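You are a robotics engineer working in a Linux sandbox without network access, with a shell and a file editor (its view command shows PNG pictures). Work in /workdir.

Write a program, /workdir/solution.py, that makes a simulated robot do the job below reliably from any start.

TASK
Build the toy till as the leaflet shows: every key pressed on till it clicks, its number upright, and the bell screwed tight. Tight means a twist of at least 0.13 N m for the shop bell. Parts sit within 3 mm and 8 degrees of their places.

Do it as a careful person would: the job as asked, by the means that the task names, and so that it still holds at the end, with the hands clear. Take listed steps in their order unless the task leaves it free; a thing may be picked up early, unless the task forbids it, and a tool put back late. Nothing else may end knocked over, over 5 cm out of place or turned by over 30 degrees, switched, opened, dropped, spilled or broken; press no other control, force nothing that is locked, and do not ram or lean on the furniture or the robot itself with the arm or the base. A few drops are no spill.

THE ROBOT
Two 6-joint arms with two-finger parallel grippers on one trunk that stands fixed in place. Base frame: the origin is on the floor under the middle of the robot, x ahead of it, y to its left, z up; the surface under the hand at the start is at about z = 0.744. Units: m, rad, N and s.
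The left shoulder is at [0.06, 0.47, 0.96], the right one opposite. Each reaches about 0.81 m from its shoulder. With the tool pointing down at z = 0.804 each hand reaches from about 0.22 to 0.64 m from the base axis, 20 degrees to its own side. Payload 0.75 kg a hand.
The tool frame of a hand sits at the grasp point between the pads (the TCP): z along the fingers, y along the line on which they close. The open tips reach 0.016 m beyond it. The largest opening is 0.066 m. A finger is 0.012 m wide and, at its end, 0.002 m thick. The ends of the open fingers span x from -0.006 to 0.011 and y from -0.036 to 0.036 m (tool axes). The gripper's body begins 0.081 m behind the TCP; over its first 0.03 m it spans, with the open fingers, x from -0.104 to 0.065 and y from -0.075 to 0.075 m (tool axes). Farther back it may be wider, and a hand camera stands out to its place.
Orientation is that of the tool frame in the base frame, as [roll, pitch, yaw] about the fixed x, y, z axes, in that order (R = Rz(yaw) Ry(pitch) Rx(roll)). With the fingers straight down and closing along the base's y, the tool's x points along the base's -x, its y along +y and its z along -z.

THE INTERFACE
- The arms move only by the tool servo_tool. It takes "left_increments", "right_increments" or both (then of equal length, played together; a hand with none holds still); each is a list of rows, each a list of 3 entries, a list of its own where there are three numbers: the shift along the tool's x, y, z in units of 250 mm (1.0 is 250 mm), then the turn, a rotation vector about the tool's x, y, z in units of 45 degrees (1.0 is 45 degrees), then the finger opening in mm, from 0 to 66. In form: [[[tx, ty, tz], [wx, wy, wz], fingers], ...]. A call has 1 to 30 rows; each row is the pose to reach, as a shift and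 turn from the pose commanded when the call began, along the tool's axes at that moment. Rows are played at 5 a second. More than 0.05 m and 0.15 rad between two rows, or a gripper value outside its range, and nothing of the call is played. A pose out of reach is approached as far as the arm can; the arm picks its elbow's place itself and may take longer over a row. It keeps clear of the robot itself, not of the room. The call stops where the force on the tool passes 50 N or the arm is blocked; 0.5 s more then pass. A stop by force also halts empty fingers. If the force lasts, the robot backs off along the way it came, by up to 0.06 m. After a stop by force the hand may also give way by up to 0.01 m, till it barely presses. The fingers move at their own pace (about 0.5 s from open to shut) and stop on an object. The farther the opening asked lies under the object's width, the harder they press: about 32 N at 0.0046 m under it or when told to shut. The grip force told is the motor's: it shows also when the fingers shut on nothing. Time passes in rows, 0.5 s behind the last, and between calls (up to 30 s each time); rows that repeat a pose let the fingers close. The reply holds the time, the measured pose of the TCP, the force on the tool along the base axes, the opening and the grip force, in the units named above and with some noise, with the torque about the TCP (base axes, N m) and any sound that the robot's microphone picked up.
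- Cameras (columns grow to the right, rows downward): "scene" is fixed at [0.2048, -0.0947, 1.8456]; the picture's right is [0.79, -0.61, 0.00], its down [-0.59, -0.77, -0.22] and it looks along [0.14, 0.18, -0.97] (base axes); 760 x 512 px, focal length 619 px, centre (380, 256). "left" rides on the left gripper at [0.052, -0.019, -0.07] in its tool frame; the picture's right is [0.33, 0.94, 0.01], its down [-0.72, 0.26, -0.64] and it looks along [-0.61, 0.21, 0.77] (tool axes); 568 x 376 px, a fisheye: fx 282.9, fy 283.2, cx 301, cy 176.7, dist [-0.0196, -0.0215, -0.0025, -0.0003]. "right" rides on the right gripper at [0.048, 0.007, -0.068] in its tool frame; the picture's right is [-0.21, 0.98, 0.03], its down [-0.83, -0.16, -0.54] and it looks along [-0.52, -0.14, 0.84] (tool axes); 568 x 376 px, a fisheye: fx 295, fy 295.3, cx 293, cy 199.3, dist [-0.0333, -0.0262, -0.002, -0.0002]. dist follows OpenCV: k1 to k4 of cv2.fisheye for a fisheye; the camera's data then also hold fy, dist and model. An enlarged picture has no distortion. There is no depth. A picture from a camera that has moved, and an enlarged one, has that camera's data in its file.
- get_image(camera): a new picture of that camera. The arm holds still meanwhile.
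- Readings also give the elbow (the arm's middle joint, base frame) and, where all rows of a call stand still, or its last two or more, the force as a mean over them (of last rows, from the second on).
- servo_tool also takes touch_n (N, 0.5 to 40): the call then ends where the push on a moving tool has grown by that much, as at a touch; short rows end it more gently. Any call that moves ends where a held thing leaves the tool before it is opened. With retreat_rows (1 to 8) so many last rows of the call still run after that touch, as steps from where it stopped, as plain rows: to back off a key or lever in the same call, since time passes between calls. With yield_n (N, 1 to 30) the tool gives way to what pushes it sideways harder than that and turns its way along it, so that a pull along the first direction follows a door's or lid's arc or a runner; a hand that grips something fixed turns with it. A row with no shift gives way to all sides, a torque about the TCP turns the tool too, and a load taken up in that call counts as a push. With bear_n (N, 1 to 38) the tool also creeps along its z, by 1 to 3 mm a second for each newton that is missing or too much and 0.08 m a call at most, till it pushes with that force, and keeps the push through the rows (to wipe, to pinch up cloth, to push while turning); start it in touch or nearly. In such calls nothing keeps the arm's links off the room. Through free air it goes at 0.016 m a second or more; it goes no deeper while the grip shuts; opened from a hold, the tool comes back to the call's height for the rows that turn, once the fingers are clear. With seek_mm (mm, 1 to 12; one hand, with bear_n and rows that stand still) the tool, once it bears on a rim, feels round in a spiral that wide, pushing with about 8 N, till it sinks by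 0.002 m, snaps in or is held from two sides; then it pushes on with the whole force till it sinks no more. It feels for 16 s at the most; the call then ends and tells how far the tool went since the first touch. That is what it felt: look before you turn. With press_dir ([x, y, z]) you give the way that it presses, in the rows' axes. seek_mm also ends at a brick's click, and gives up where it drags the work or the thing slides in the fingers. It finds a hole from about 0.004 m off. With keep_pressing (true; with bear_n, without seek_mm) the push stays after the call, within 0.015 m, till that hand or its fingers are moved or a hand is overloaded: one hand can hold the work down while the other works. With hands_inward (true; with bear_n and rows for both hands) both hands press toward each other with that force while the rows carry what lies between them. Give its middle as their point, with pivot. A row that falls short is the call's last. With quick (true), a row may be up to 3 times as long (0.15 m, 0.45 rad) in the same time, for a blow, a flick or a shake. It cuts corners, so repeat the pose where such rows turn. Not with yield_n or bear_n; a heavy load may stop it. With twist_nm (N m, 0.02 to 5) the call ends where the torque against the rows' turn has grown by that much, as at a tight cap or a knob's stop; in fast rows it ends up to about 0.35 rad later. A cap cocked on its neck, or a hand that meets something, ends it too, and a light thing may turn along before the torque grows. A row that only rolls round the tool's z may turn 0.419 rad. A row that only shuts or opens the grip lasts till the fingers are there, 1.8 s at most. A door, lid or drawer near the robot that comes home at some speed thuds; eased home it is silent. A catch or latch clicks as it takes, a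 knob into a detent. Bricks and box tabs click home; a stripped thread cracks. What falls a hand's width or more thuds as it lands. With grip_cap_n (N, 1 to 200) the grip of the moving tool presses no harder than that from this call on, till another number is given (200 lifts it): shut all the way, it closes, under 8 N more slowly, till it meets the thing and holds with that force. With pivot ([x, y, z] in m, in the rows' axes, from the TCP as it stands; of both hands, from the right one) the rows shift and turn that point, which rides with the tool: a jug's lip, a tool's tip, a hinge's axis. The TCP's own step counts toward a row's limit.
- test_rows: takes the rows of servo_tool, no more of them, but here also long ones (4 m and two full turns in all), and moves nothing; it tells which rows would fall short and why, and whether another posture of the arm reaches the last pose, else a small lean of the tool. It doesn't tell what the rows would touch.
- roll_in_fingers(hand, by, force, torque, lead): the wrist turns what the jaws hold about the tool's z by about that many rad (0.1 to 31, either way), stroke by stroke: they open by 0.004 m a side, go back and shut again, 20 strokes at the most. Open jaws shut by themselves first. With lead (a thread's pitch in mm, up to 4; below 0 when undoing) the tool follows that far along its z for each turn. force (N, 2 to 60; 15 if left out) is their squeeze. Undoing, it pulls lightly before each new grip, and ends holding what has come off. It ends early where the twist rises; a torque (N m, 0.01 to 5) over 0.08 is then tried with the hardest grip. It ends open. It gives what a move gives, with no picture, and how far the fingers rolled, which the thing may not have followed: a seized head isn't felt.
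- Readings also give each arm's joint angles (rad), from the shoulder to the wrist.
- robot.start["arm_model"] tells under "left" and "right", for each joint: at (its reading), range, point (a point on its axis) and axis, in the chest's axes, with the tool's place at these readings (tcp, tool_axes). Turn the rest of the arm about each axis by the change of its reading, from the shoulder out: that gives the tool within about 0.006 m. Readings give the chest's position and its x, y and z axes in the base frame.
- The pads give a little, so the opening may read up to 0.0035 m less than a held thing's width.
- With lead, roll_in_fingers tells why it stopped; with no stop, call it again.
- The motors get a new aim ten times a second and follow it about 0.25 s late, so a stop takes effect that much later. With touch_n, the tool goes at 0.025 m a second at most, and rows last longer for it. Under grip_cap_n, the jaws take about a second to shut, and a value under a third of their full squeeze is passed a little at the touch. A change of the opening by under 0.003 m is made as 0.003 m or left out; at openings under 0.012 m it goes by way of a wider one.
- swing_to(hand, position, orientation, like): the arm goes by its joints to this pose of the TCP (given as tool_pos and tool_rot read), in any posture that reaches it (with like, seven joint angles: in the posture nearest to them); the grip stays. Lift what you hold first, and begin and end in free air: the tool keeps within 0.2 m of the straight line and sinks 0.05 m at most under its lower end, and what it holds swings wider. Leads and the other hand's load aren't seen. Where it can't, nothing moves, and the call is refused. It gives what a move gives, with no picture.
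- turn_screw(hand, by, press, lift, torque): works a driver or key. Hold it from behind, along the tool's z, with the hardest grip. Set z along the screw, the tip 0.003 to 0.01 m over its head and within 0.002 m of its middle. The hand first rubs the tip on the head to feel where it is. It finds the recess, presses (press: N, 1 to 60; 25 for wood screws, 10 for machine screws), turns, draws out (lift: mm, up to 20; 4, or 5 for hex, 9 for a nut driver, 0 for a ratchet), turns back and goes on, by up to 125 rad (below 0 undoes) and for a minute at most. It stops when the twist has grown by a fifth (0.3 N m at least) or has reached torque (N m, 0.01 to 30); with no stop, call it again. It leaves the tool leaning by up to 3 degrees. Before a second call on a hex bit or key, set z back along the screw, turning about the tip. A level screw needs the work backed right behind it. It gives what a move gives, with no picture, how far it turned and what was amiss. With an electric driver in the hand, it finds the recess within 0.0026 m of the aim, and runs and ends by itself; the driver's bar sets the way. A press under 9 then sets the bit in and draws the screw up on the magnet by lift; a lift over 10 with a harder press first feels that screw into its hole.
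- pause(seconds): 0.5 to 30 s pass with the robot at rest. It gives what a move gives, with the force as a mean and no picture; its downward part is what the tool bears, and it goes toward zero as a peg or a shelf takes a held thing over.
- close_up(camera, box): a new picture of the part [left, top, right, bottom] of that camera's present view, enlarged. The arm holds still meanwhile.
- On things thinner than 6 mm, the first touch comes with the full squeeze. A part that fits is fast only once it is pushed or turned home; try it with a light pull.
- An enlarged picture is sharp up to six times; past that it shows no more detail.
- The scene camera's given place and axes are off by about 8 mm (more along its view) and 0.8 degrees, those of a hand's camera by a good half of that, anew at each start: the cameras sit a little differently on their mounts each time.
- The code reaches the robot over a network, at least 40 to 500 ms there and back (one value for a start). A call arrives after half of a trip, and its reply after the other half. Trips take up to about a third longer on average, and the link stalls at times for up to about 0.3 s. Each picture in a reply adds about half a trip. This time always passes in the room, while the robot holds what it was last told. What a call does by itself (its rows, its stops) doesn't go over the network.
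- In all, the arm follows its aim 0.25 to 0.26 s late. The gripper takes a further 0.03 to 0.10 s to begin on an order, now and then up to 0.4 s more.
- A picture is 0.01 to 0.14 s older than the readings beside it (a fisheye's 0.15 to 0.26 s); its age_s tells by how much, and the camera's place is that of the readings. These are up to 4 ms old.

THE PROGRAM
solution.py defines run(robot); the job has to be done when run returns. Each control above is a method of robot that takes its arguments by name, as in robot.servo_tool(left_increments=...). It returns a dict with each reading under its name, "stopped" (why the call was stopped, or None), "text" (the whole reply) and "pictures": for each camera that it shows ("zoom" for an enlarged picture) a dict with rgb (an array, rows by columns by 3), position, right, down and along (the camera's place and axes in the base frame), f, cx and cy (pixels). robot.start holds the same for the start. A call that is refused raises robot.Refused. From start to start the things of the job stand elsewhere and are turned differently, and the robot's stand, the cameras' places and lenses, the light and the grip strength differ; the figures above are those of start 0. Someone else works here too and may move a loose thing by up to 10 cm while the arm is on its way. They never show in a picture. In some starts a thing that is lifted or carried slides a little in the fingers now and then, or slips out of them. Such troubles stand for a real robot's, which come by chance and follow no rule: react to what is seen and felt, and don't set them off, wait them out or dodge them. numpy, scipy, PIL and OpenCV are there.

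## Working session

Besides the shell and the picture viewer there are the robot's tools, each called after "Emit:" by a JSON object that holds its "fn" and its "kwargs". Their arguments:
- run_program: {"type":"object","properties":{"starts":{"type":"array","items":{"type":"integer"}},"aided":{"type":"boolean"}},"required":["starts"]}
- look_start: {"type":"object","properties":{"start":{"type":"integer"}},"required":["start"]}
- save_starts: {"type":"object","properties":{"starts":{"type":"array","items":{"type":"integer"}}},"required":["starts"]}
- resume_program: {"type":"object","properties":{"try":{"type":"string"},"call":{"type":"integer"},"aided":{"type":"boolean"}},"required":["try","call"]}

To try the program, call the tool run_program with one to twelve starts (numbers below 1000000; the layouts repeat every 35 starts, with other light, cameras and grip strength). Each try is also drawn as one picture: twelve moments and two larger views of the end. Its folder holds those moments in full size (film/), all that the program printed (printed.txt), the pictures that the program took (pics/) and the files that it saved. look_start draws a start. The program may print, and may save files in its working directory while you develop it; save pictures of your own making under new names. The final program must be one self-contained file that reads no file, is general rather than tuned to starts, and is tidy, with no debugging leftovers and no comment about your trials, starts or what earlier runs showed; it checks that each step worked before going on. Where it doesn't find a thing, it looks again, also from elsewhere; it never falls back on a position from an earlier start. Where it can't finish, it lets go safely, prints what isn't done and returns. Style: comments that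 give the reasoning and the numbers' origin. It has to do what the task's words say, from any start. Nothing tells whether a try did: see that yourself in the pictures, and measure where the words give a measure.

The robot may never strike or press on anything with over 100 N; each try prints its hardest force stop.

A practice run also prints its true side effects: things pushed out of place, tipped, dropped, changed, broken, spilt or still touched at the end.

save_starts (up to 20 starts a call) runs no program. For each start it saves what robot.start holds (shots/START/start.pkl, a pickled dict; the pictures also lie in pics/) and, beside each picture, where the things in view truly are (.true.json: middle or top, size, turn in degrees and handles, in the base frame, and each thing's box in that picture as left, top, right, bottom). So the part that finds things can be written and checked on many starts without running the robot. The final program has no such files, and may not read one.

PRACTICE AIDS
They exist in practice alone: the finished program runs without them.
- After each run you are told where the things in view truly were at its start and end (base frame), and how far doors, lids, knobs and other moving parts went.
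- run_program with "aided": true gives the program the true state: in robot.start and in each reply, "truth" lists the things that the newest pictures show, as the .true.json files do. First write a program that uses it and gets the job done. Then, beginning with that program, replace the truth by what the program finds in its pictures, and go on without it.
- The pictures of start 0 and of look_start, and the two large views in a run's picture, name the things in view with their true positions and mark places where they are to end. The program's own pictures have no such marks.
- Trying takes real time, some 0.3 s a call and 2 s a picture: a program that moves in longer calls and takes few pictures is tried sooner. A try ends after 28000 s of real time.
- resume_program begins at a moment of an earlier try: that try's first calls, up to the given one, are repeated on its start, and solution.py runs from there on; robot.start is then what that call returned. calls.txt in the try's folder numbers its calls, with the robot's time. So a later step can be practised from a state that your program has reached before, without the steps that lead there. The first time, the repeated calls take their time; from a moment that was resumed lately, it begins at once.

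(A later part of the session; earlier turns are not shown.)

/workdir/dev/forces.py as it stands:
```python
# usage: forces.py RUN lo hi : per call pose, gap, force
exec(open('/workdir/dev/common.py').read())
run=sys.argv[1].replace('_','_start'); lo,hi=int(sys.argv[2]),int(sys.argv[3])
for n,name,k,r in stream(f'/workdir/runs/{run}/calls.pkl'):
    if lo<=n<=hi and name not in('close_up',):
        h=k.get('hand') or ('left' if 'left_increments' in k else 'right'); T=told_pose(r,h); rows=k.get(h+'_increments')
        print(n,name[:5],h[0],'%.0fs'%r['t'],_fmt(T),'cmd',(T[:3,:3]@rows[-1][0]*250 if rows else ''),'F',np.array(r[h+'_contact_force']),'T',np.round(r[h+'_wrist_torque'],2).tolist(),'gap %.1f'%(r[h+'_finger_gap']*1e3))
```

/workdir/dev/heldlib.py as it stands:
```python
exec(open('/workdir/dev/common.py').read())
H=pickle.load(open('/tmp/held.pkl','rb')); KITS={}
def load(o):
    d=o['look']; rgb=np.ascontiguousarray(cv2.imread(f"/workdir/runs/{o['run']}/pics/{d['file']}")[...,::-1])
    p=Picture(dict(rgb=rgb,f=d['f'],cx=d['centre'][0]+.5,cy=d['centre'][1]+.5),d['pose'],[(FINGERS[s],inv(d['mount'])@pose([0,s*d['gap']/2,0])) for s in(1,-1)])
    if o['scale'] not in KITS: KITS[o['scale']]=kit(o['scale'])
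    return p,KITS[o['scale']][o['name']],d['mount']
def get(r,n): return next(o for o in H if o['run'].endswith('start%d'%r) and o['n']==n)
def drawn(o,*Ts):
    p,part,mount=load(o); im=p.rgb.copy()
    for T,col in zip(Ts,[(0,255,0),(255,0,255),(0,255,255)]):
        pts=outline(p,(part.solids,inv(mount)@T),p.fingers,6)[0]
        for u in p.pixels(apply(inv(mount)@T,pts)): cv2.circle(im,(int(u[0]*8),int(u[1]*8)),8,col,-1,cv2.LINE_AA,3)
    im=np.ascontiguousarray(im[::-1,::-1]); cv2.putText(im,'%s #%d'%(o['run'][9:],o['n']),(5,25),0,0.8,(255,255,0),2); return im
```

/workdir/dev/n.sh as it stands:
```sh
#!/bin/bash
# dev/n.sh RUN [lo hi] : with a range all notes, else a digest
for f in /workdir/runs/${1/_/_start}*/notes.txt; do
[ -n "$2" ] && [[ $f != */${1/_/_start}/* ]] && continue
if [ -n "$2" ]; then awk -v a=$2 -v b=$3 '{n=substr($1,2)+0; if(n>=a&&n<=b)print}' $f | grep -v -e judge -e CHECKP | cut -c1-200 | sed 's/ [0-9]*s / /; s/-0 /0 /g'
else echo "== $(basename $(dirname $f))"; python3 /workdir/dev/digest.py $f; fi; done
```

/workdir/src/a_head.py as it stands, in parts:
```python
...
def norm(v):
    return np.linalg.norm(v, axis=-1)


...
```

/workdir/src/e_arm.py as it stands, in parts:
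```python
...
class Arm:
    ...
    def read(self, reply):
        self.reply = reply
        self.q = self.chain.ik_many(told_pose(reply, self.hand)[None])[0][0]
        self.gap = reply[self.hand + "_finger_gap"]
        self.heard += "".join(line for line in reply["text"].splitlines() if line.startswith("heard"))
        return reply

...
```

```bash
cd /workdir && cat src/f_find.py
```

```text
# ---------------------------------------------------------------- finding things

def on_level(pic, pixels, z):
    """Where the pixels' rays meet the level z."""
    rays = pic.rays(np.asarray(pixels, float)) @ pic.pose[:3, :3].T
    return pic.pose[:3, 3] + rays * (z - pic.pose[2, 3]) / np.minimum(rays[..., 2:], -0.05)


def blobs(mask, least):
    """Outlines of the mask's patches of at least so many pixels, largest first."""
    found = cv2.findContours(mask.astype(np.uint8), cv2.RETR_EXTERNAL, cv2.CHAIN_APPROX_SIMPLE)[0]
    return sorted((c[:, 0] for c in found if cv2.contourArea(c) >= least), key=cv2.contourArea, reverse=True)


def find_till(pic, table, solids=TILL):
    """Looks for the till anywhere in a picture: tries each large red patch, turned each of four ways."""
    best = Fit(None)
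    for patch in blobs(pic.log[..., 0] - pic.log[..., 1] > 0.65, 1500)[:2]:
        middle, sides, angle = cv2.minAreaRect(on_level(pic, patch, table + 0.04)[:, :2].astype(np.float32))
        if not 0.1 < min(sides) < 0.3:
            continue
        for quarter in range(4):
            T = inv(pic.pose) @ pose([*middle, table], Rz((angle + 90 * quarter) * DEG))
            for reach, slack in ((0.04, 3 * MM), (0.015, MM), (0.004, 0.4 * MM)):
                fit = fit_shape(pic, solids, T, belief([0.03] * 3 + [0.07, 0.07, 0.2]), reach, pic.fingers, slack)
                T = fit.T
            best = max(best, fit, key=lambda f: f.share)
    return best


SURE = 0.75                                          # a sighting that scores this needs no second one
GREY, RED, BLUE, GREEN, YELLOW, TAN = range(6)
# What each colour may look like: in some light, brass and copper can't be told from wood.
TINTS = {"grey": [GREY], "chrome": [GREY], "blue": [BLUE], "green": [GREEN], "yellow": [YELLOW],
         "wood": [YELLOW, TAN], "brown": [YELLOW, TAN]}


def tints_of(pic, logs):
    """Sorts log colours into tints. The picture's grey things, which are mostly table, set the white balance."""
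    tint = (pic.log - pic.log[..., 1:2])[::8, ::8].reshape(-1, 3)
    greys = tint[(norm(tint) < 0.2) & (pic.log[::8, ::8, 1].ravel() > 4.3)]
    r, g, b = np.moveaxis(logs - (np.median(greys, 0) if len(greys) > 200 else 0), -1, 0)
    return np.select([(r - g > 0.72) & (g - b < 0.3), (b - r > 0.35) & (b - g > 0.12), (g - r > 0.25) & (g > b),
                      (g - b > 0.55) & (g - b > 1.8 * (r - g)), (r - g > 0.32) | (r - b > 0.25)], [RED, BLUE, GREEN, YELLOW, TAN], GREY)


class Overview:
    """A wide picture, shrunk to about 1.2 mm a pixel and sorted into bare table and patches of colour."""

    def __init__(self, pic, table):
        self.pic, self.table = pic, table
        distance = apply(inv(pic.pose), on_level(pic, pic.size / 2, table))[2]
        self.step = max(1, round(1.2 * MM * pic.f / distance))
        self.per_m = pic.f / distance / self.step
        log = pic.blurred(0.7 * self.step)[::self.step, ::self.step]
        self.tints = tints_of(pic, log)
        ground = on_level(pic, np.indices(log.shape[:2])[::-1].transpose(1, 2, 0) * self.step, table)
        light = log.mean(2)
        slope = np.hypot(*np.gradient(light))
        self.hidden = self.covered(pic.fingers, 3)
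        # The table is the smooth grey that hangs together over a hand's breadth at least. The leaflet's
        # paper is lighter by 0.2 or more, and the robot's own plate darker by 0.6.
        smooth = (self.tints == GREY) & (slope < 0.02) & ~self.hidden
        count, labels = cv2.connectedComponents(cv2.erode(smooth.astype(np.uint8), np.ones((3, 3))), connectivity=4)
        areas = np.bincount(labels.ravel(), minlength=count)
        shades = np.bincount(labels.ravel(), light.ravel(), count) / np.maximum(areas, 1)
        central = smooth & (np.abs(ground[..., 0] - 0.45) < 0.19) & (np.abs(ground[..., 1]) < 0.55)
        usual = np.median(light[central if central.sum() > 200 else ~self.hidden])
        wide = (areas > (0.05 * self.per_m) ** 2) & (shades < usual + 0.15) & (shades > usual - 0.5) & (np.arange(count) > 0)
        self.bare = cv2.dilate(wide[labels].astype(np.uint8), np.ones((3, 3))) > 0
        self.plain = self.bare | smooth & (light < usual)          # that, and the table in deep shade
        # White parts are grey too, but their tops are lighter than what lies round them.
        self.light = light - cv2.medianBlur(np.uint8(np.clip(100 * (light - 3.1), 0, 255)), 61) / 100 > 3.1 + 0.12
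        self.stuff = ((self.tints == TAN) | (self.tints == GREY) & (light > usual + 0.1)) & ~self.bare & ~self.hidden

    def shows(self, mask, points):
        """Which of the room's points fall on the mask."""
        px = self.pic.pixels(apply(inv(self.pic.pose), points))
        index = np.clip(np.rint(px / self.step), 0, np.array(mask.shape[::-1]) - 1).astype(int)
        return mask[index[:, 1], index[:, 0]] & self.pic.inside(px)

    def covered(self, bodies, margin):
        """The pixels that bodies in the camera's frame cover."""
        mask = np.zeros(self.tints.shape, np.uint8)
        for solids, T in bodies:
            for solid in solids:
                px = np.clip(self.pic.pixels(apply(T, solid.points)) / self.step, -3e4, 3e4)
                cv2.fillConvexPoly(mask, cv2.convexHull(px.round().astype(np.int32)), 1)
        return cv2.dilate(mask, np.ones((2 * margin + 1,) * 2)) > 0

    def patches(self, colour, known):
        """The patches of a colour that lie on the table and that no known body explains: (pixel, length in m)."""
        explained = self.covered(known, 2)
        mask = np.isin(self.tints, TINTS[colour]) & ~self.bare & ~self.hidden & ~explained
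        if colour == "grey":
            mask = cv2.morphologyEx(np.uint8(mask & self.light), cv2.MORPH_CLOSE, np.ones((5, 5)))
        width = 2
        if colour == "chrome":                       # a mirror has any tint and lightness: all that is sure is its size
            mask, width = ~self.bare & ~self.hidden & ~explained & (self.tints != TAN), round(0.024 * self.per_m)
            mask = cv2.morphologyEx(np.uint8(mask), cv2.MORPH_CLOSE, np.ones((7, 7)))
        mask = cv2.morphologyEx(np.uint8(mask), cv2.MORPH_OPEN, cv2.getStructuringElement(cv2.MORPH_ELLIPSE, (width, width)))
        for blob in blobs(mask, (5 * MM * self.per_m) ** 2):
            middle, sides, _ = cv2.minAreaRect(blob)
            around = middle + circle(max(sides) / 2 + 0.025 * self.per_m, 0)[None, :, :2]
            pixel = np.array(middle) * self.step
            point = on_level(self.pic, pixel, self.table + 0.015)
            if sample(np.float32(self.plain | explained), around).mean() > 0.2 and in_reach(point):
                yield pixel, max(sides) * self.step * apply(inv(self.pic.pose), point)[2] / self.pic.f

    def unexplained(self, known):
        """Pixels, 2 cm apart, on anything at all that has table beside it and that no known body explains."""
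        pitch = round(0.02 * self.per_m)
        other = cv2.blur(np.float32(~self.plain & ~self.hidden & ~self.covered(known, 3)), (pitch, pitch)) > 0.3
        beside = cv2.blur(np.float32(self.plain), (3 * pitch, 3 * pitch)) > 0.15
        pixels = np.argwhere((other & beside)[::pitch, ::pitch])[:, ::-1] * pitch * self.step
        return [pixel for pixel in pixels if in_reach(on_level(self.pic, pixel, self.table + 0.015))]


def in_reach(point):
    """Within 0.81 m of a shoulder, and ahead of the robot's own plate."""
    return point[0] > 0.15 and np.hypot(point[0] - 0.06, abs(point[1]) - 0.47) < 0.81


def settle(pic, solids, T, others, reach):
    """Fits a shape that is at rest near pose T. Gives its pose and the share of its outline found.

    The cameras' tilt is good to 0.01 rad, and their height is better known than a small outline tells it.
    """
    radius = max(norm(solid.points[:, :2]).max() for solid in solids)
    for slack in (0.8 * MM, 0.3 * MM):
        spread = max(reach, 3 * MM)
        prior = belief([spread, spread, 0.015 * radius, 0.01, 0.01, min(spread / radius, 0.2)], T)
        fit = fit_shape(pic, solids, inv(pic.pose) @ T, prior, reach, others, slack)
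        T, reach = pic.pose @ fit.T, 1.5 * MM
    return T, fit.share


def settle_lying(pic, part, T, others, reach):
    """settle, for a part that can only have slid and turned on what it lies on."""
    F, share = settle(pic, part.solids, T, others, reach)
    R = Rz(yaw_of(F @ inv(T))) @ T[:3, :3]
    middle = on_level(pic, pic.pixels(apply(inv(pic.pose) @ F, part.middle)), apply(T, part.middle)[2])
    return pose(middle - R @ part.middle, R), share


def locate(pic, part, pixel, reach, level, rests, others):
    """The best fit of a part that lies on a level, in any of these ways, about this pixel."""
    back, guesses = inv(pic.pose), []
    for rest, period in rests:
        for yaw in np.arange(0, period - 1e-3, 15 * DEG):
            T = pose([0, 0, level], Rz(yaw)) @ rest
            middle = apply(T, part.middle)
            T = shifted(T, on_level(pic, pixel, middle[2]) - middle)
            per_m = pic.f / (back @ T)[2, 3]
            points, normals, owners = outline(pic, (part.solids, back @ T), others, max(3, part.radius * per_m / 10))
            if len(points) >= 12:
                looks = np.array([LOOKS[part.solids[k].look] for k in owners])
                shift, _, score = best_shift(pic, pic.pixels(apply(back @ T, points)), normals, looks,
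                                             max(reach, min(0.6 * part.radius, 0.03)) * per_m)
                guesses.append((score, shifted(T, on_level(pic, pixel + shift, middle[2]) - on_level(pic, pixel, middle[2]))))
    fits = [settle_lying(pic, part, T, others, 0.15 * part.radius) for _, T in sorted(guesses, key=lambda g: -g[0])[:3]]
    return max(fits, key=lambda f: f[1], default=(None, 0))


def seen_on(pic, T, points, normal, others):
    """Log colours of points on a face of the body at T, and which of them the camera sees."""
    seen = apply(inv(pic.pose) @ T, points)
    facing = unit(pic.pose[:3, 3] - apply(T, points)) @ (T[:3, :3] @ normal) > 0.17
    clear = first_hits(seen / seen[:, 2:], others)[0] > seen[:, 2] - MM
    return sample(pic.log, pic.pixels(seen)[None])[0], facing & clear & pic.inside(pic.pixels(seen), 2)


def sign_match(pic, part, T, others):
    """How well the key's top at pose T shows its sign (1 is perfect, below 0 another sign); None where it can't be seen."""
    grid = (np.indices((42, 42))[::-1].reshape(2, -1).T - 20.5) / 2
    logs, visible = seen_on(pic, T, np.c_[grid, np.full(len(grid), 7.5)] * MM * part.scale, Z, others)
    if visible[np.abs(grid).max(1) < 8].mean() < 0.9:
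        return None
    ink = np.exp(logs[:, 0]).reshape(42, 42) * (1 if part.colour in ("blue", "green") else -1)
    if ink[6:-6, 6:-6].std() < 0.08 * abs(ink.mean()):
        return 0.0

    def match(name, quarters=0):
        return cv2.matchTemplate(cv2.GaussianBlur(np.rot90(ink, quarters), (0, 0), 0.7), SIGNS[name], cv2.TM_CCOEFF_NORMED).max()

    rivals = [match(name, k) for row in KEY_ROWS if part.name in row for name in row for k in range(4)]
    return match(part.name) if match(part.name) >= max(rivals, default=0) else -max(rivals, default=0)


def screen_match(pic, part, T, others):
    """How well the display at pose T shows a screen in front, none behind, and a hole below, none on top."""
    def face(points, normal):
        logs, visible = seen_on(pic, T, np.array(points) * MM * part.scale, normal, others)
        return logs[visible] if visible.mean() > 0.4 else None

    tests = []
    for side in (-1, 1):
        logs = face([(x, 12 * side, z) for z in (-6, 1, 8) for x in range(-28, 29, 4)], side * Y)
        if logs is not None:
            tests.append((np.median(logs[:, 2] - logs[:, 0]) < 0.25) == (side < 0))
        middle, beside = (face([(x, y, 20 * side) for x in (-d, d) for y in (-3, 3)], side * Z) for d in (3, 18))
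        if middle is not None and beside is not None:
            tests.append((middle.mean() < beside.mean() - 0.2) == (side < 0))
    return 0.0 if not all(tests) else 1.0 if len(tests) == 2 else None


def knob_match(pic, part, T, others):
    """Whether the drawer at pose T shows its blue knob in front, and none behind; None where neither end can be seen."""
    ends = apply(inv(pic.pose) @ T, np.array([(0, -70, 25), (0, 70, 25)]) * MM * part.scale)
    visible = first_hits(ends / ends[:, 2:], [(part.solids[:1], inv(pic.pose) @ T)] + others)[0] > ends[:, 2]
    visible &= pic.inside(pic.pixels(ends), 2)
    blue = tints_of(pic, sample(pic.blurred(3), pic.pixels(ends)[None])[0]) == BLUE
    return float(np.all((blue == [True, False])[visible])) if visible.any() else None


def inside_of(pic, part, T, others):
    """The visible pixels of a grid over the inner part of a body's picture, and their share of that grid."""
    body = inv(pic.pose) @ T
    solids = part.solids[:2 if part.name == "bell" else 1]
    px = pic.pixels(apply(body, np.vstack([solid.points for solid in solids])))
    grid = px.min(0) + np.ptp(px, axis=0) * np.indices((24, 24)).reshape(2, -1).T / 23
    grid = grid[first_hits(pic.rays(grid), [(solids, body)])[1] >= 0]
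    grid = grid.mean(0) + 0.85 * (grid - grid.mean(0))
    which = first_hits(pic.rays(grid), [(solids, body)] + others)[1]
    visible = (which < len(solids)) & pic.inside(grid, 2)
    return grid[None, visible], visible.mean()


def speckled(pic, pixels):
    """Whether there is no smooth place among the pixels. On the floor's speckles, any outline finds edges."""
    grain = cv2.blur(np.abs(pic.blurred(1.5) - pic.blurred(3))[..., 1], (11, 11))
    return np.percentile(sample(grain, pixels), 15) > 0.006


def judge(pic, part, T, share, others, expected=False):
    """Is the thing whose outline fits at T this part? Gives a score (0: no; up to 0.65: which way round isn't seen) and its pose."""
    pixels, in_view = inside_of(pic, part, T, others) if share > 0.6 else (None, 0)
    if in_view < 0.45:
        return 0.0, T
    logs = sample(pic.log, pixels)[0]
    coloured = np.isin(tints_of(pic, logs), TINTS[part.colour]).mean()
    mottle = np.ptp(np.percentile(logs[:, 1], [4, 96]))
    note("judge", part.name, T, share, in_view, coloured, mottle)
    # Chrome mirrors the lamps and the dark robot; the post and the roll are plain. Glare and shade can
    # spoil both signs, so where the part is expected, a good outline is enough.
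    alike = coloured > 0.4 and {"bell": mottle > 0.6, "post": mottle < 0.85, "roll": mottle < 0.85}.get(part.name, True)
    if not (alike or expected and share > 0.8) or part.name in ("post", "roll", *SLOTS) and speckled(pic, pixels):
        return 0.0, T
    by_outline = in_view * share ** 3 * (expected or share > 0.75)       # without marks, it takes nearly all of it to be sure
    if len(part.lookalikes) == 1:
        return by_outline, T
    # Of the turns with the same outline, take one whose marks are seen, else one that has them out of sight;
    # of equals, the first, which is T itself.
    marks = {"drawer": knob_match, "display": screen_match}.get(part.name, sign_match)
    matches = [marks(pic, part, T @ S, others) for S in part.lookalikes]
    best = int(np.argmax([(0.7 if match is None else match) - 1e-3 * k for k, match in enumerate(matches)]))
    if matches[best] is None:
        return 0.65 * by_outline * (min(match or 0 for match in matches) > -0.75), T @ part.lookalikes[best]
    return share * min(1, in_view + 0.25) * matches[best] * (matches[best] > 0.7), T @ part.lookalikes[best]


def identify(pic, point, length, level, candidates, others, fallen):
    """Which of the candidate parts lies about this point? Gives judge's verdict and the part."""
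    pixel, fits, verdicts = pic.pixels(apply(inv(pic.pose), point)), {}, []
    for part in candidates:
        if part.radius not in fits:                  # keys of one colour share a fit
            fits[part.radius] = locate(pic, part, pixel, abs(length / 2 - part.radius), level,
                                       part.rests if fallen else part.rests[:1], others)
        score, T = judge(pic, part, *fits[part.radius], others)
        verdicts.append((score * (fallen or score > 0 and T[2, 2] > 0.9), T, part))
    return max(verdicts, key=lambda v: v[0])


def coins_in_rack(pic, parts, T, others):
    """The coins seen in the slots of the rack at pose T, as (coin, score, pose). The slots are 47.5 mm apart.

    Against the rack's own wood, in whatever light, silver is bluer, and copper is redder than brass is.
    """
    def place(name, x):
        return T @ pose(np.array([x, 0, SLOTS[name][1] / 2 + 4]) * MM * rack.scale)

    rack, steps = parts["rack"], {}
    wood, visible = seen_on(pic, T, np.array([(x, y, 13) for x in (-70, -24, 24, 70) for y in (-15, 15)]) * MM * rack.scale, Z, others)
    others = others + [(rack.solids, inv(pic.pose) @ T)]
    for x in (-47.5, 0, 47.5):
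        pixels, in_view = inside_of(pic, parts["brown"], place("brown", x), others)
        if in_view > 0.6 and visible.sum() > 3:
            steps[x] = np.median(sample(pic.log, pixels)[0], 0) - np.median(wood[visible], 0)
    redness = {x: r - g - 0.15 * (g - b) for x, (r, g, b) in steps.items() if r > -0.6 and r - b > 0.12}
    names = {x: "silver" for x, (r, g, b) in steps.items() if r > -0.6 and b - r > 0.15}
    names.update({x: "brown" if red > (np.mean([*redness.values()]) if len(redness) == 2 else 0.14) else "gold" for x, red in redness.items()})
    for x, name in names.items():
        fit = fit_shape(pic, parts[name].solids, inv(pic.pose) @ place(name, x),
                        belief([2 * MM, 0.7 * MM, 0.5 * MM, 0.05, 0.001, 0.02]), 2 * MM, others, 0.3 * MM)
        note("coin", name, steps[x], fit.share)
        if fit.share > 0.6:
            yield parts[name], fit.share, pic.pose @ fit.T
```

```bash
cd /workdir && dev/n.sh 036_69 420 445 | cut -c1-150; python3 dev/forces.py 036_69 425 436 | cut -c1-130; dev/n.sh 036_96 1 60 | cut -c1-200; dev/n.sh 036_68 436 446 | cut -c1-260
```

```text
#420 tighten [0.25] 0.1
#421 tighten [0.26] 0.1
#422 tighten [0.12] 0.1
#423 tighten [0.14] 0.1
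#424 tighten [0.14] 0.1
#425 tighten [0.11] 0.1
#426 tighten [0.08] 0.1
#427 tighten [0.12] 0.1
#428   REPLY servo_tool [stopped in row 2 (right hand): the held thing left the tool; the commanded pose is now the measured one]
#428 tighten [-0.03] 0.1
#436 see_till 0.21 [-2.3 -3.7 1.3 24.6 24.5 -45.4]
#436 TROUBLE the till is not seen where it was
#441 find_till_again 1 <358.0 -9.8 739.5 y175.9 t0.7>
#442 see_till 0.99 [0.1 0.3 0.03 4.8 -4.2 0.43]
#443 proud bell 1 <-0.1 -0.0 -1.6 y-0.2 t1.0>
425 servo r 569s <351.5 -36.1 812.0 y82.0 t179.8> cmd [0. 0. 0.] F [1.8 2.3 8.6] T [-0.09, 0.04, 0.11] gap 27.3
426 servo r 570s <351.7 -35.8 811.9 y81.2 t179.6> cmd [0. 0. 0.] F [2.4 3.3 7.6] T [-0.13, 0.05, 0.08] gap 26.9
427 servo r 571s <351.7 -35.8 811.9 y81.2 t179.6> cmd [0. 0. 0.] F [1.5 3.  8.4] T [-0.09, 0.01, 0.12] gap 26.9
428 servo r 573s <349.6 -38.6 805.4 y80.4 t179.2> cmd [0. 0. 0.] F [-0.3 -0.9 -0.4] T [-0.01, -0.03, -0.03] gap 0.0
429 servo r 574s <349.6 -38.6 805.4 y80.4 t179.2> cmd [0. 0. 0.] F [-0.9 -0.5 -0.2] T [0.05, -0.03, 0.0] gap 0.0
430 servo r 575s <348.9 -39.5 805.5 y80.4 t178.9> cmd [0. 0. 0.] F [-2.9 -5.8  0.7] T [0.06, -0.02, 0.02] gap 46.0
431 servo r 577s <348.9 -41.0 833.8 y80.3 t178.7> cmd [ 1.6  2.9 40.1] F [ 0.2  0.2 -4.8] T [0.12, -0.02, 0.07] gap 46.0
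432 swing r 578s <349.0 -40.6 843.8 y80.3 t178.8> cmd  F [-0.9 -0.4 -4.1] T [0.08, -0.02, -0.03] gap 46.0
433 servo r 581s <349.9 -37.3 879.0 y-124.0 t179.9> cmd [-1.9  0.3 27.1] F [-4.2 -6.1 -1.3] T [0.06, -0.1, -0.06] gap 46.0
434 servo r 584s <351.5 -35.6 846.2 y32.3 t179.7> cmd [  4.    3.1 -44.3] F [-0.3  1.2  2.3] T [-0.05, 0.07, -0.06] gap 46.0
435 servo r 586s <351.1 -35.7 845.8 y32.2 t179.6> cmd [ 0.9  5.1 10.1] F [-2.  -2.1 -0.7] T [0.04, -0.12, -0.03] gap 46.0
#50 calibrated 11 0.94 9.5 <529.9 -31.0 744.0 y-106.4 t0.0> [[12.5 6.7 -8.8 -14.9 55.5 80.6] [-36.7 -14 15.4 47.2 41.8 13.1]]
#436 identify [0.23 0.38 0.75] 0.03 7 0.93
#436 find 7 0.93 <234.3 382.4 745.1 y148.1 t0.0>
#436 plan 7 left 0.81 1.9 <234.4 382.5 758.5 y58.1 t165.0> None
#439 see_again 7 0.84 [0.82 0.04 0 0 0 13.1]
#441   REPLY servo_tool [left hand out of reach, approached as far as the arm can: row 5 (row 5: the arm would meet the robot's body; short by 0.004 m and 0.0 rad)]
#444   REPLY servo_tool [left hand out of reach, approached as far as the arm can: row 2 (row 2: the arm would meet the robot's body; short by 0.004 m and 0.0 rad)]
#444 steer 3 [1.1 -0.67 -3.9]
#445 grip 7 19 19.7 30.9
```

```bash
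cd /workdir && python3 dev/forces.py 036_69 400 428 | awk '{print $1,$5,$6,$7,$8,$(NF-2),$NF}' | xargs -n 21; for r in runs/03[56]_*; do echo -n "$(grep -c tighten $r/notes.txt) "; done; grep -n -A42 "^def calibrate" src/d_kin.py
```

```text
400 <352.3 -36.2 814.5 y83.6 0.08] 30.0 401 <352.4 -36.3 814.6 y83.3 0.05] 30.0 402 <352.2 -35.8 814.6 y83.3 0.09] 46.0
403 <352.8 -35.7 814.6 y-122.5 -0.08] 46.0 404 <353.0 -34.5 815.2 y32.1 -0.1] 46.0 407 <350.9 -38.1 812.5 y32.4 -0.08] 46.0
408 <351.9 -38.1 813.4 y32.4 0.02] 46.0 409 <352.2 -37.6 814.3 y32.5 0.02] 46.0 410 <352.0 -37.7 814.4 y32.5 0.0] 30.0
411 <351.9 -37.5 814.2 y32.5 -0.03] 30.0 412 <352.0 -37.2 813.8 y-18.7 0.08] 30.0 413 <352.4 -37.2 813.6 y-70.2 0.1] 30.0
414 <353.0 -37.5 813.2 y-122.1 0.07] 30.0 415 <353.6 -38.2 813.4 y-173.7 0.1] 30.0 416 <353.2 -39.2 813.0 y134.9 0.21] 30.0
417 <351.0 -36.7 812.5 y83.8 0.24] 28.1 418 <351.1 -36.5 812.3 y83.5 0.14] 27.7 419 <351.1 -36.4 812.3 y83.5 0.18] 27.7
420 <351.1 -36.4 812.3 y83.1 0.25] 27.7 421 <351.1 -36.4 812.3 y83.1 0.26] 27.7 422 <351.4 -36.3 812.1 y82.5 0.12] 27.7
423 <351.5 -36.1 812.1 y82.0 0.14] 27.3 424 <351.5 -36.1 812.0 y82.0 0.14] 27.3 425 <351.5 -36.1 812.0 y82.0 0.11] 27.3
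426 <351.7 -35.8 811.9 y81.2 0.08] 26.9 427 <351.7 -35.8 811.9 y81.2 0.12] 26.9 428 <349.6 -38.6 805.4 y80.4 -0.03] 0.0
31 9 26 26 9 57 13 10 18 0 9 28 8 0 26 34 71:def calibrate(chains, sightings, finger_views, till):
72-    """Finds the joint offsets, the cameras' mounts, the kit's scale and the till's pose.
73-
74-    sightings: (hand, joint readings, Fit of the till at scale 1); finger_views: hand -> Fit of the tool.
75-    """
76-    def whitener(fit, shift, angle):
77-        covariance = np.linalg.inv(fit.information + np.eye(6)) + np.diag([shift ** 2] * 3 + [angle ** 2] * 3)
78-        return np.linalg.inv(np.linalg.cholesky(covariance))
79-
80-    # Play in the gears adds about 0.6 mm and 2.5 mrad that no constant offset explains.
81-    seen = [(hand, q, fit.T, whitener(fit, 0.6 * MM, 0.0025)) for hand, q, fit in sightings]
82-    fingers = [(hand, fit.T, whitener(fit, 0.2 * MM, 0.004)) for hand, fit in finger_views.items()]
83-    spread = np.r_[np.tile([0.05] * 6 + [0.006] * 3 + [0.007] * 3, 2), 0.1, 0.1, 0.015, 0.3, 0.06]
84-
85-    def unpack(x):
86-        arms = {hand: (x[12 * k:12 * k + 6], nudge(chains[hand].told_mount, x[12 * k + 6:12 * k + 12]))
87-                for k, hand in enumerate(HANDS)}
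88-        return arms, nudge(till, np.r_[x[24:27], 0, 0, x[27]]), 1 + x[28]
89-
90-    def misses(x):
91-        arms, T, scale = unpack(x)
92-        out = [x / spread]
93-        for hand, q, view, white in seen:
94-            camera = chains[hand].fk(q + arms[hand][0]) @ arms[hand][1]
95-            out.append(white @ step_to(T, camera @ pose(view[:3, 3] * scale, view[:3, :3])))
96-        out += [white @ step_to(np.eye(4), arms[hand][1] @ view) for hand, view, white in fingers]
97-        return np.concatenate(out)
98-
99-    x = np.zeros(len(spread))
100-    for _ in range(4):
101-        r = misses(x)
102-        J = np.array([(misses(x + d) - r) / 1e-6 for d in np.eye(len(x)) * 1e-6]).T
103-        x -= np.linalg.lstsq(J, r)[0]
104-    arms, T, scale = unpack(x)
105-    for hand in HANDS:
106-        chains[hand].offsets, chains[hand].mount = arms[hand]
107-    return T, scale, np.sqrt(np.mean(misses(x) ** 2))
```

```bash
cd /workdir && grep -h calibrated runs/*/notes.txt | awk '{print $6}' | sort -n | xargs; cat > /tmp/p.py <<'E'
exec(open('/workdir/dev/heldlib.py').read())
for o in H:
    if o['name']=='drawer' and (np.abs(o['step'][3:]).max()>0.012 or norm(o['step'][:3])>3e-3 or o['share']<0.6): print(o['run'][9:],o['n'],'s%d'%o['stage'],o['share'],(o['step']*1e3).round(0),end='; ')
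print()
print([(o['name'],o['stage'],*(o['step'][[0,2]]*1e3).round(0).astype(int).tolist()) for o in H if o['name']!='drawer' and norm(o['step'][:3])>3.3e-3])
E
python3 /tmp/p.py
```

```text
0.44 0.5 0.5 0.52 0.54 0.55 0.57 0.61 0.61 0.61 0.62 0.62 0.64 0.65 0.68 0.68 0.68 0.71 0.72 0.72 0.73 0.76 0.76 0.78 0.78 0.8 0.92 0.94 0.96 0.96 1.4 9.5
74 378 s0 0.83 [-1. -0.  3.  0.  2. -2.]; 79 556 s20 0.88 [-0.  0.  0. -0. 27.  0.]; 79 652 s15 0.9 [-0. -0.  1.  0. 56. -0.]; 79 669 s0 0.47 [-1.  0.  1. -0.  8.  0.]; 79 672 s1 0.41 [-0.  0.  1.  0. 12.  0.]; 79 678 s2 0.41 [ 0. -0. -1. -0.  5.  0.]; 79 681 s3 0.45 [ 0. -0.  0. -0.  9.  0.]; 79 684 s4 0.39 [-0.  0.  1.  0. 12.  0.]; 79 687 s5 0.53 [-1.  0.  1.  0. 12.  1.]; 79 689 s6 0.48 [-1.  0.  1.  0.  9.  0.]; 79 708 s0 0.51 [-1.  0.  1.  0. 12. -0.]; 79 711 s1 0.45 [-0. -0. -0. -0.  7. -0.]; 79 720 s2 0.43 [-0. -0. -0. -0.  4. -0.]; 79 723 s3 0.38 [ 0. -0. -2. -0. -2. -0.]; 79 726 s4 0.44 [ 0. -0. -1. -0.  6. -0.]; 79 735 s5 0.46 [-0. -0.  0. -0.  7. -0.]; 79 738 s6 0.46 [-0. -0. -0. -0.  2. -0.]; 79 741 s7 0.4 [-1.  0.  1.  0. 10.  0.]; 84 358 s2 0.57 [-0. -0.  0. -0.  1.  0.]; 84 361 s3 0.56 [ 0. -0.  0.  0. 14.  0.]; 84 364 s4 0.5 [-0. -0. -0. -0.  1.  0.]; 85 276 s1 0.85 [-1.  0.  1.  0. 24.  1.]; 85 285 s2 0.77 [-0.  0.  0.  0. 12.  0.]; 86 526 s3 0.8 [  0.  -0.  -0.  -0. -12.   0.]; 89 354 s5 0.56 [ 0. -0.  0.  0.  4. -0.]; 90 492 s6 0.59 [ 0. -0. -0.  0.  1. -0.]; 91 403 s0 0.78 [ -3.  -0.   3.   0. -10.  -2.]; 113 410 s3 0.73 [  0.   0.   0.   0. -20.   0.]; 
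[('7', 6, 7, -5), ('2', 0, -1, 4), ('display', 1, 1, 3), ('silver', 0, -1, 4), ('8', 0, -4, 3), ('roll', 1, 0, 4), ('display', 1, 0, 4), ('silver', 0, -1, 5), ('total', 0, -3, 2), ('brown', 1, -1, 4), ('brown', 0, -2, 4), ('9', 0, -2, 3), ('2', 0, -2, 3), ('total', 0, -2, 3), ('2', 0, -14, 8), ('2', 0, -4, 3), ('gold', 0, -1, 4), ('gold', 1, 2, -4), ('total', 1, -6, 7), ('total', 10, -7, -7), ('silver', 1, -1, 3), ('gold', 1, 0, 5), ('roll', 1, 0, 3), ('post', 0, 1, -4), ('display', 0, 5, -1)]
```

```bash
cd /workdir && grep -n "def carries\|def see_held\|def built\|def find_till_again\|def measure_up\|tried" src/*.py; sed -n 1,45p src/d_kin.py; grep calibrated runs/*/notes.txt | awk '$6>0.9{print $1,$4,$5,$6}'
```

```text
src/b_parts.py:65:        self.tried = []                              # the tool's x at failed attempts; the next had better come from another side
src/g_cell.py:240:    def measure_up(self):
src/h_plan.py:72:                cost += sum(2.0 * (tools[:, :3, 0] @ side > 0.85) for side in part.tried)
src/i_hand.py:43:    def built(self, pic):
src/i_hand.py:68:    def find_till_again(self):
src/i_hand.py:88:    def see_held(self, arm):
src/i_hand.py:241:    def carries(self, arm, route, obstacles):
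src/i_hand.py:324:                arm.part.tried.append(arm.tool[:3, 0])


# ---------------------------------------------------------------- kinematics and calibration

MOVING = [0, 1, 3, 4, 5, 6]          # the third of the seven joint readings is a fixed dummy
AXIS = [2, 1, 1, 2, 1, 2]            # each joint's axis in its own link's frame
# Well inside the joints' ranges, and clear of the straight wrist, where the posture may flip.
LOW = np.array([-2.0, -1.2, 0.25, -1.9, 0.2, -2.9])
HIGH = np.array([2.0, 1.212, 2.75, 1.9, 2.10, 2.9])


class Chain:
    """One arm's kinematics, from the robot's own model, with the errors found by calibration."""

    def __init__(self, start, hand):
        model = start["arm_model"][hand]
        shoulder, elbow, wrist = (np.array(model["point"][i]) for i in (1, 3, 5))
        self.shoulder = shoulder + start["chest position"]
        self.sign = np.where(np.array(AXIS) == 2, np.sign(model["axis"][0][2]), 1)
        self.upper, self.fore, self.hand = norm(elbow - shoulder), norm(wrist - elbow), norm(model["tcp"] - wrist)
        self.crank = np.arctan2(np.cross(model["axis"][1], [0, 0, 1]) @ (elbow - shoulder), (elbow - shoulder)[2]) - model["at"][1]
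        self.lens = {k: v for k, v in start["pictures"][hand].items() if k != "rgb"}
        self.frame_size = start["pictures"][hand]["rgb"].shape[1::-1]
        self.told_mount = self.mount = inv(told_pose(start, hand)) @ told_camera(self.lens)
        self.offsets = np.zeros(6)

    def links(self, q):
        steps = [self.shoulder, (0, 0, 0), self.upper * np.array([np.sin(self.crank), 0, np.cos(self.crank)]),
                 (0, 0, self.fore), (0, 0, 0), (0, 0, self.hand)]
        joints = [pose(p, turn(np.eye(3)[axis] * a)) for p, axis, a in zip(steps, AXIS, q)]
        return list(itertools.accumulate(joints, np.matmul))

    def fk(self, q):
        return self.links(q)[-1]

    def jacobian(self, q, point=None):
        links = self.links(q)
        axes = np.array([T[:3, axis] for T, axis in zip(links, AXIS)])
        places = np.array([T[:3, 3] for T in links])
        return np.vstack([np.cross(axes, (places[-1] if point is None else point) - places).T, axes.T])

    def ik_many(self, poses, spare=0.0):
        """Elbow-up joint angles for an array of tool poses, and which of them are within reach."""
        w = poses[:, :3, 3] - self.hand * poses[:, :3, 2] - self.shoulder
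        a, b, d = self.upper, self.fore, norm(w)
runs/032_start81/notes.txt:#54 14 1.1 0.94
runs/035_start91/notes.txt:#52 13 1.1 1.4
runs/035_start94/notes.txt:#51 14 0.96 0.96
runs/036_start126/notes.txt:#57 12 1.1 0.96
runs/036_start68/notes.txt:#55 13 0.94 0.92
runs/036_start96/notes.txt:#50 11 0.94 9.5
```

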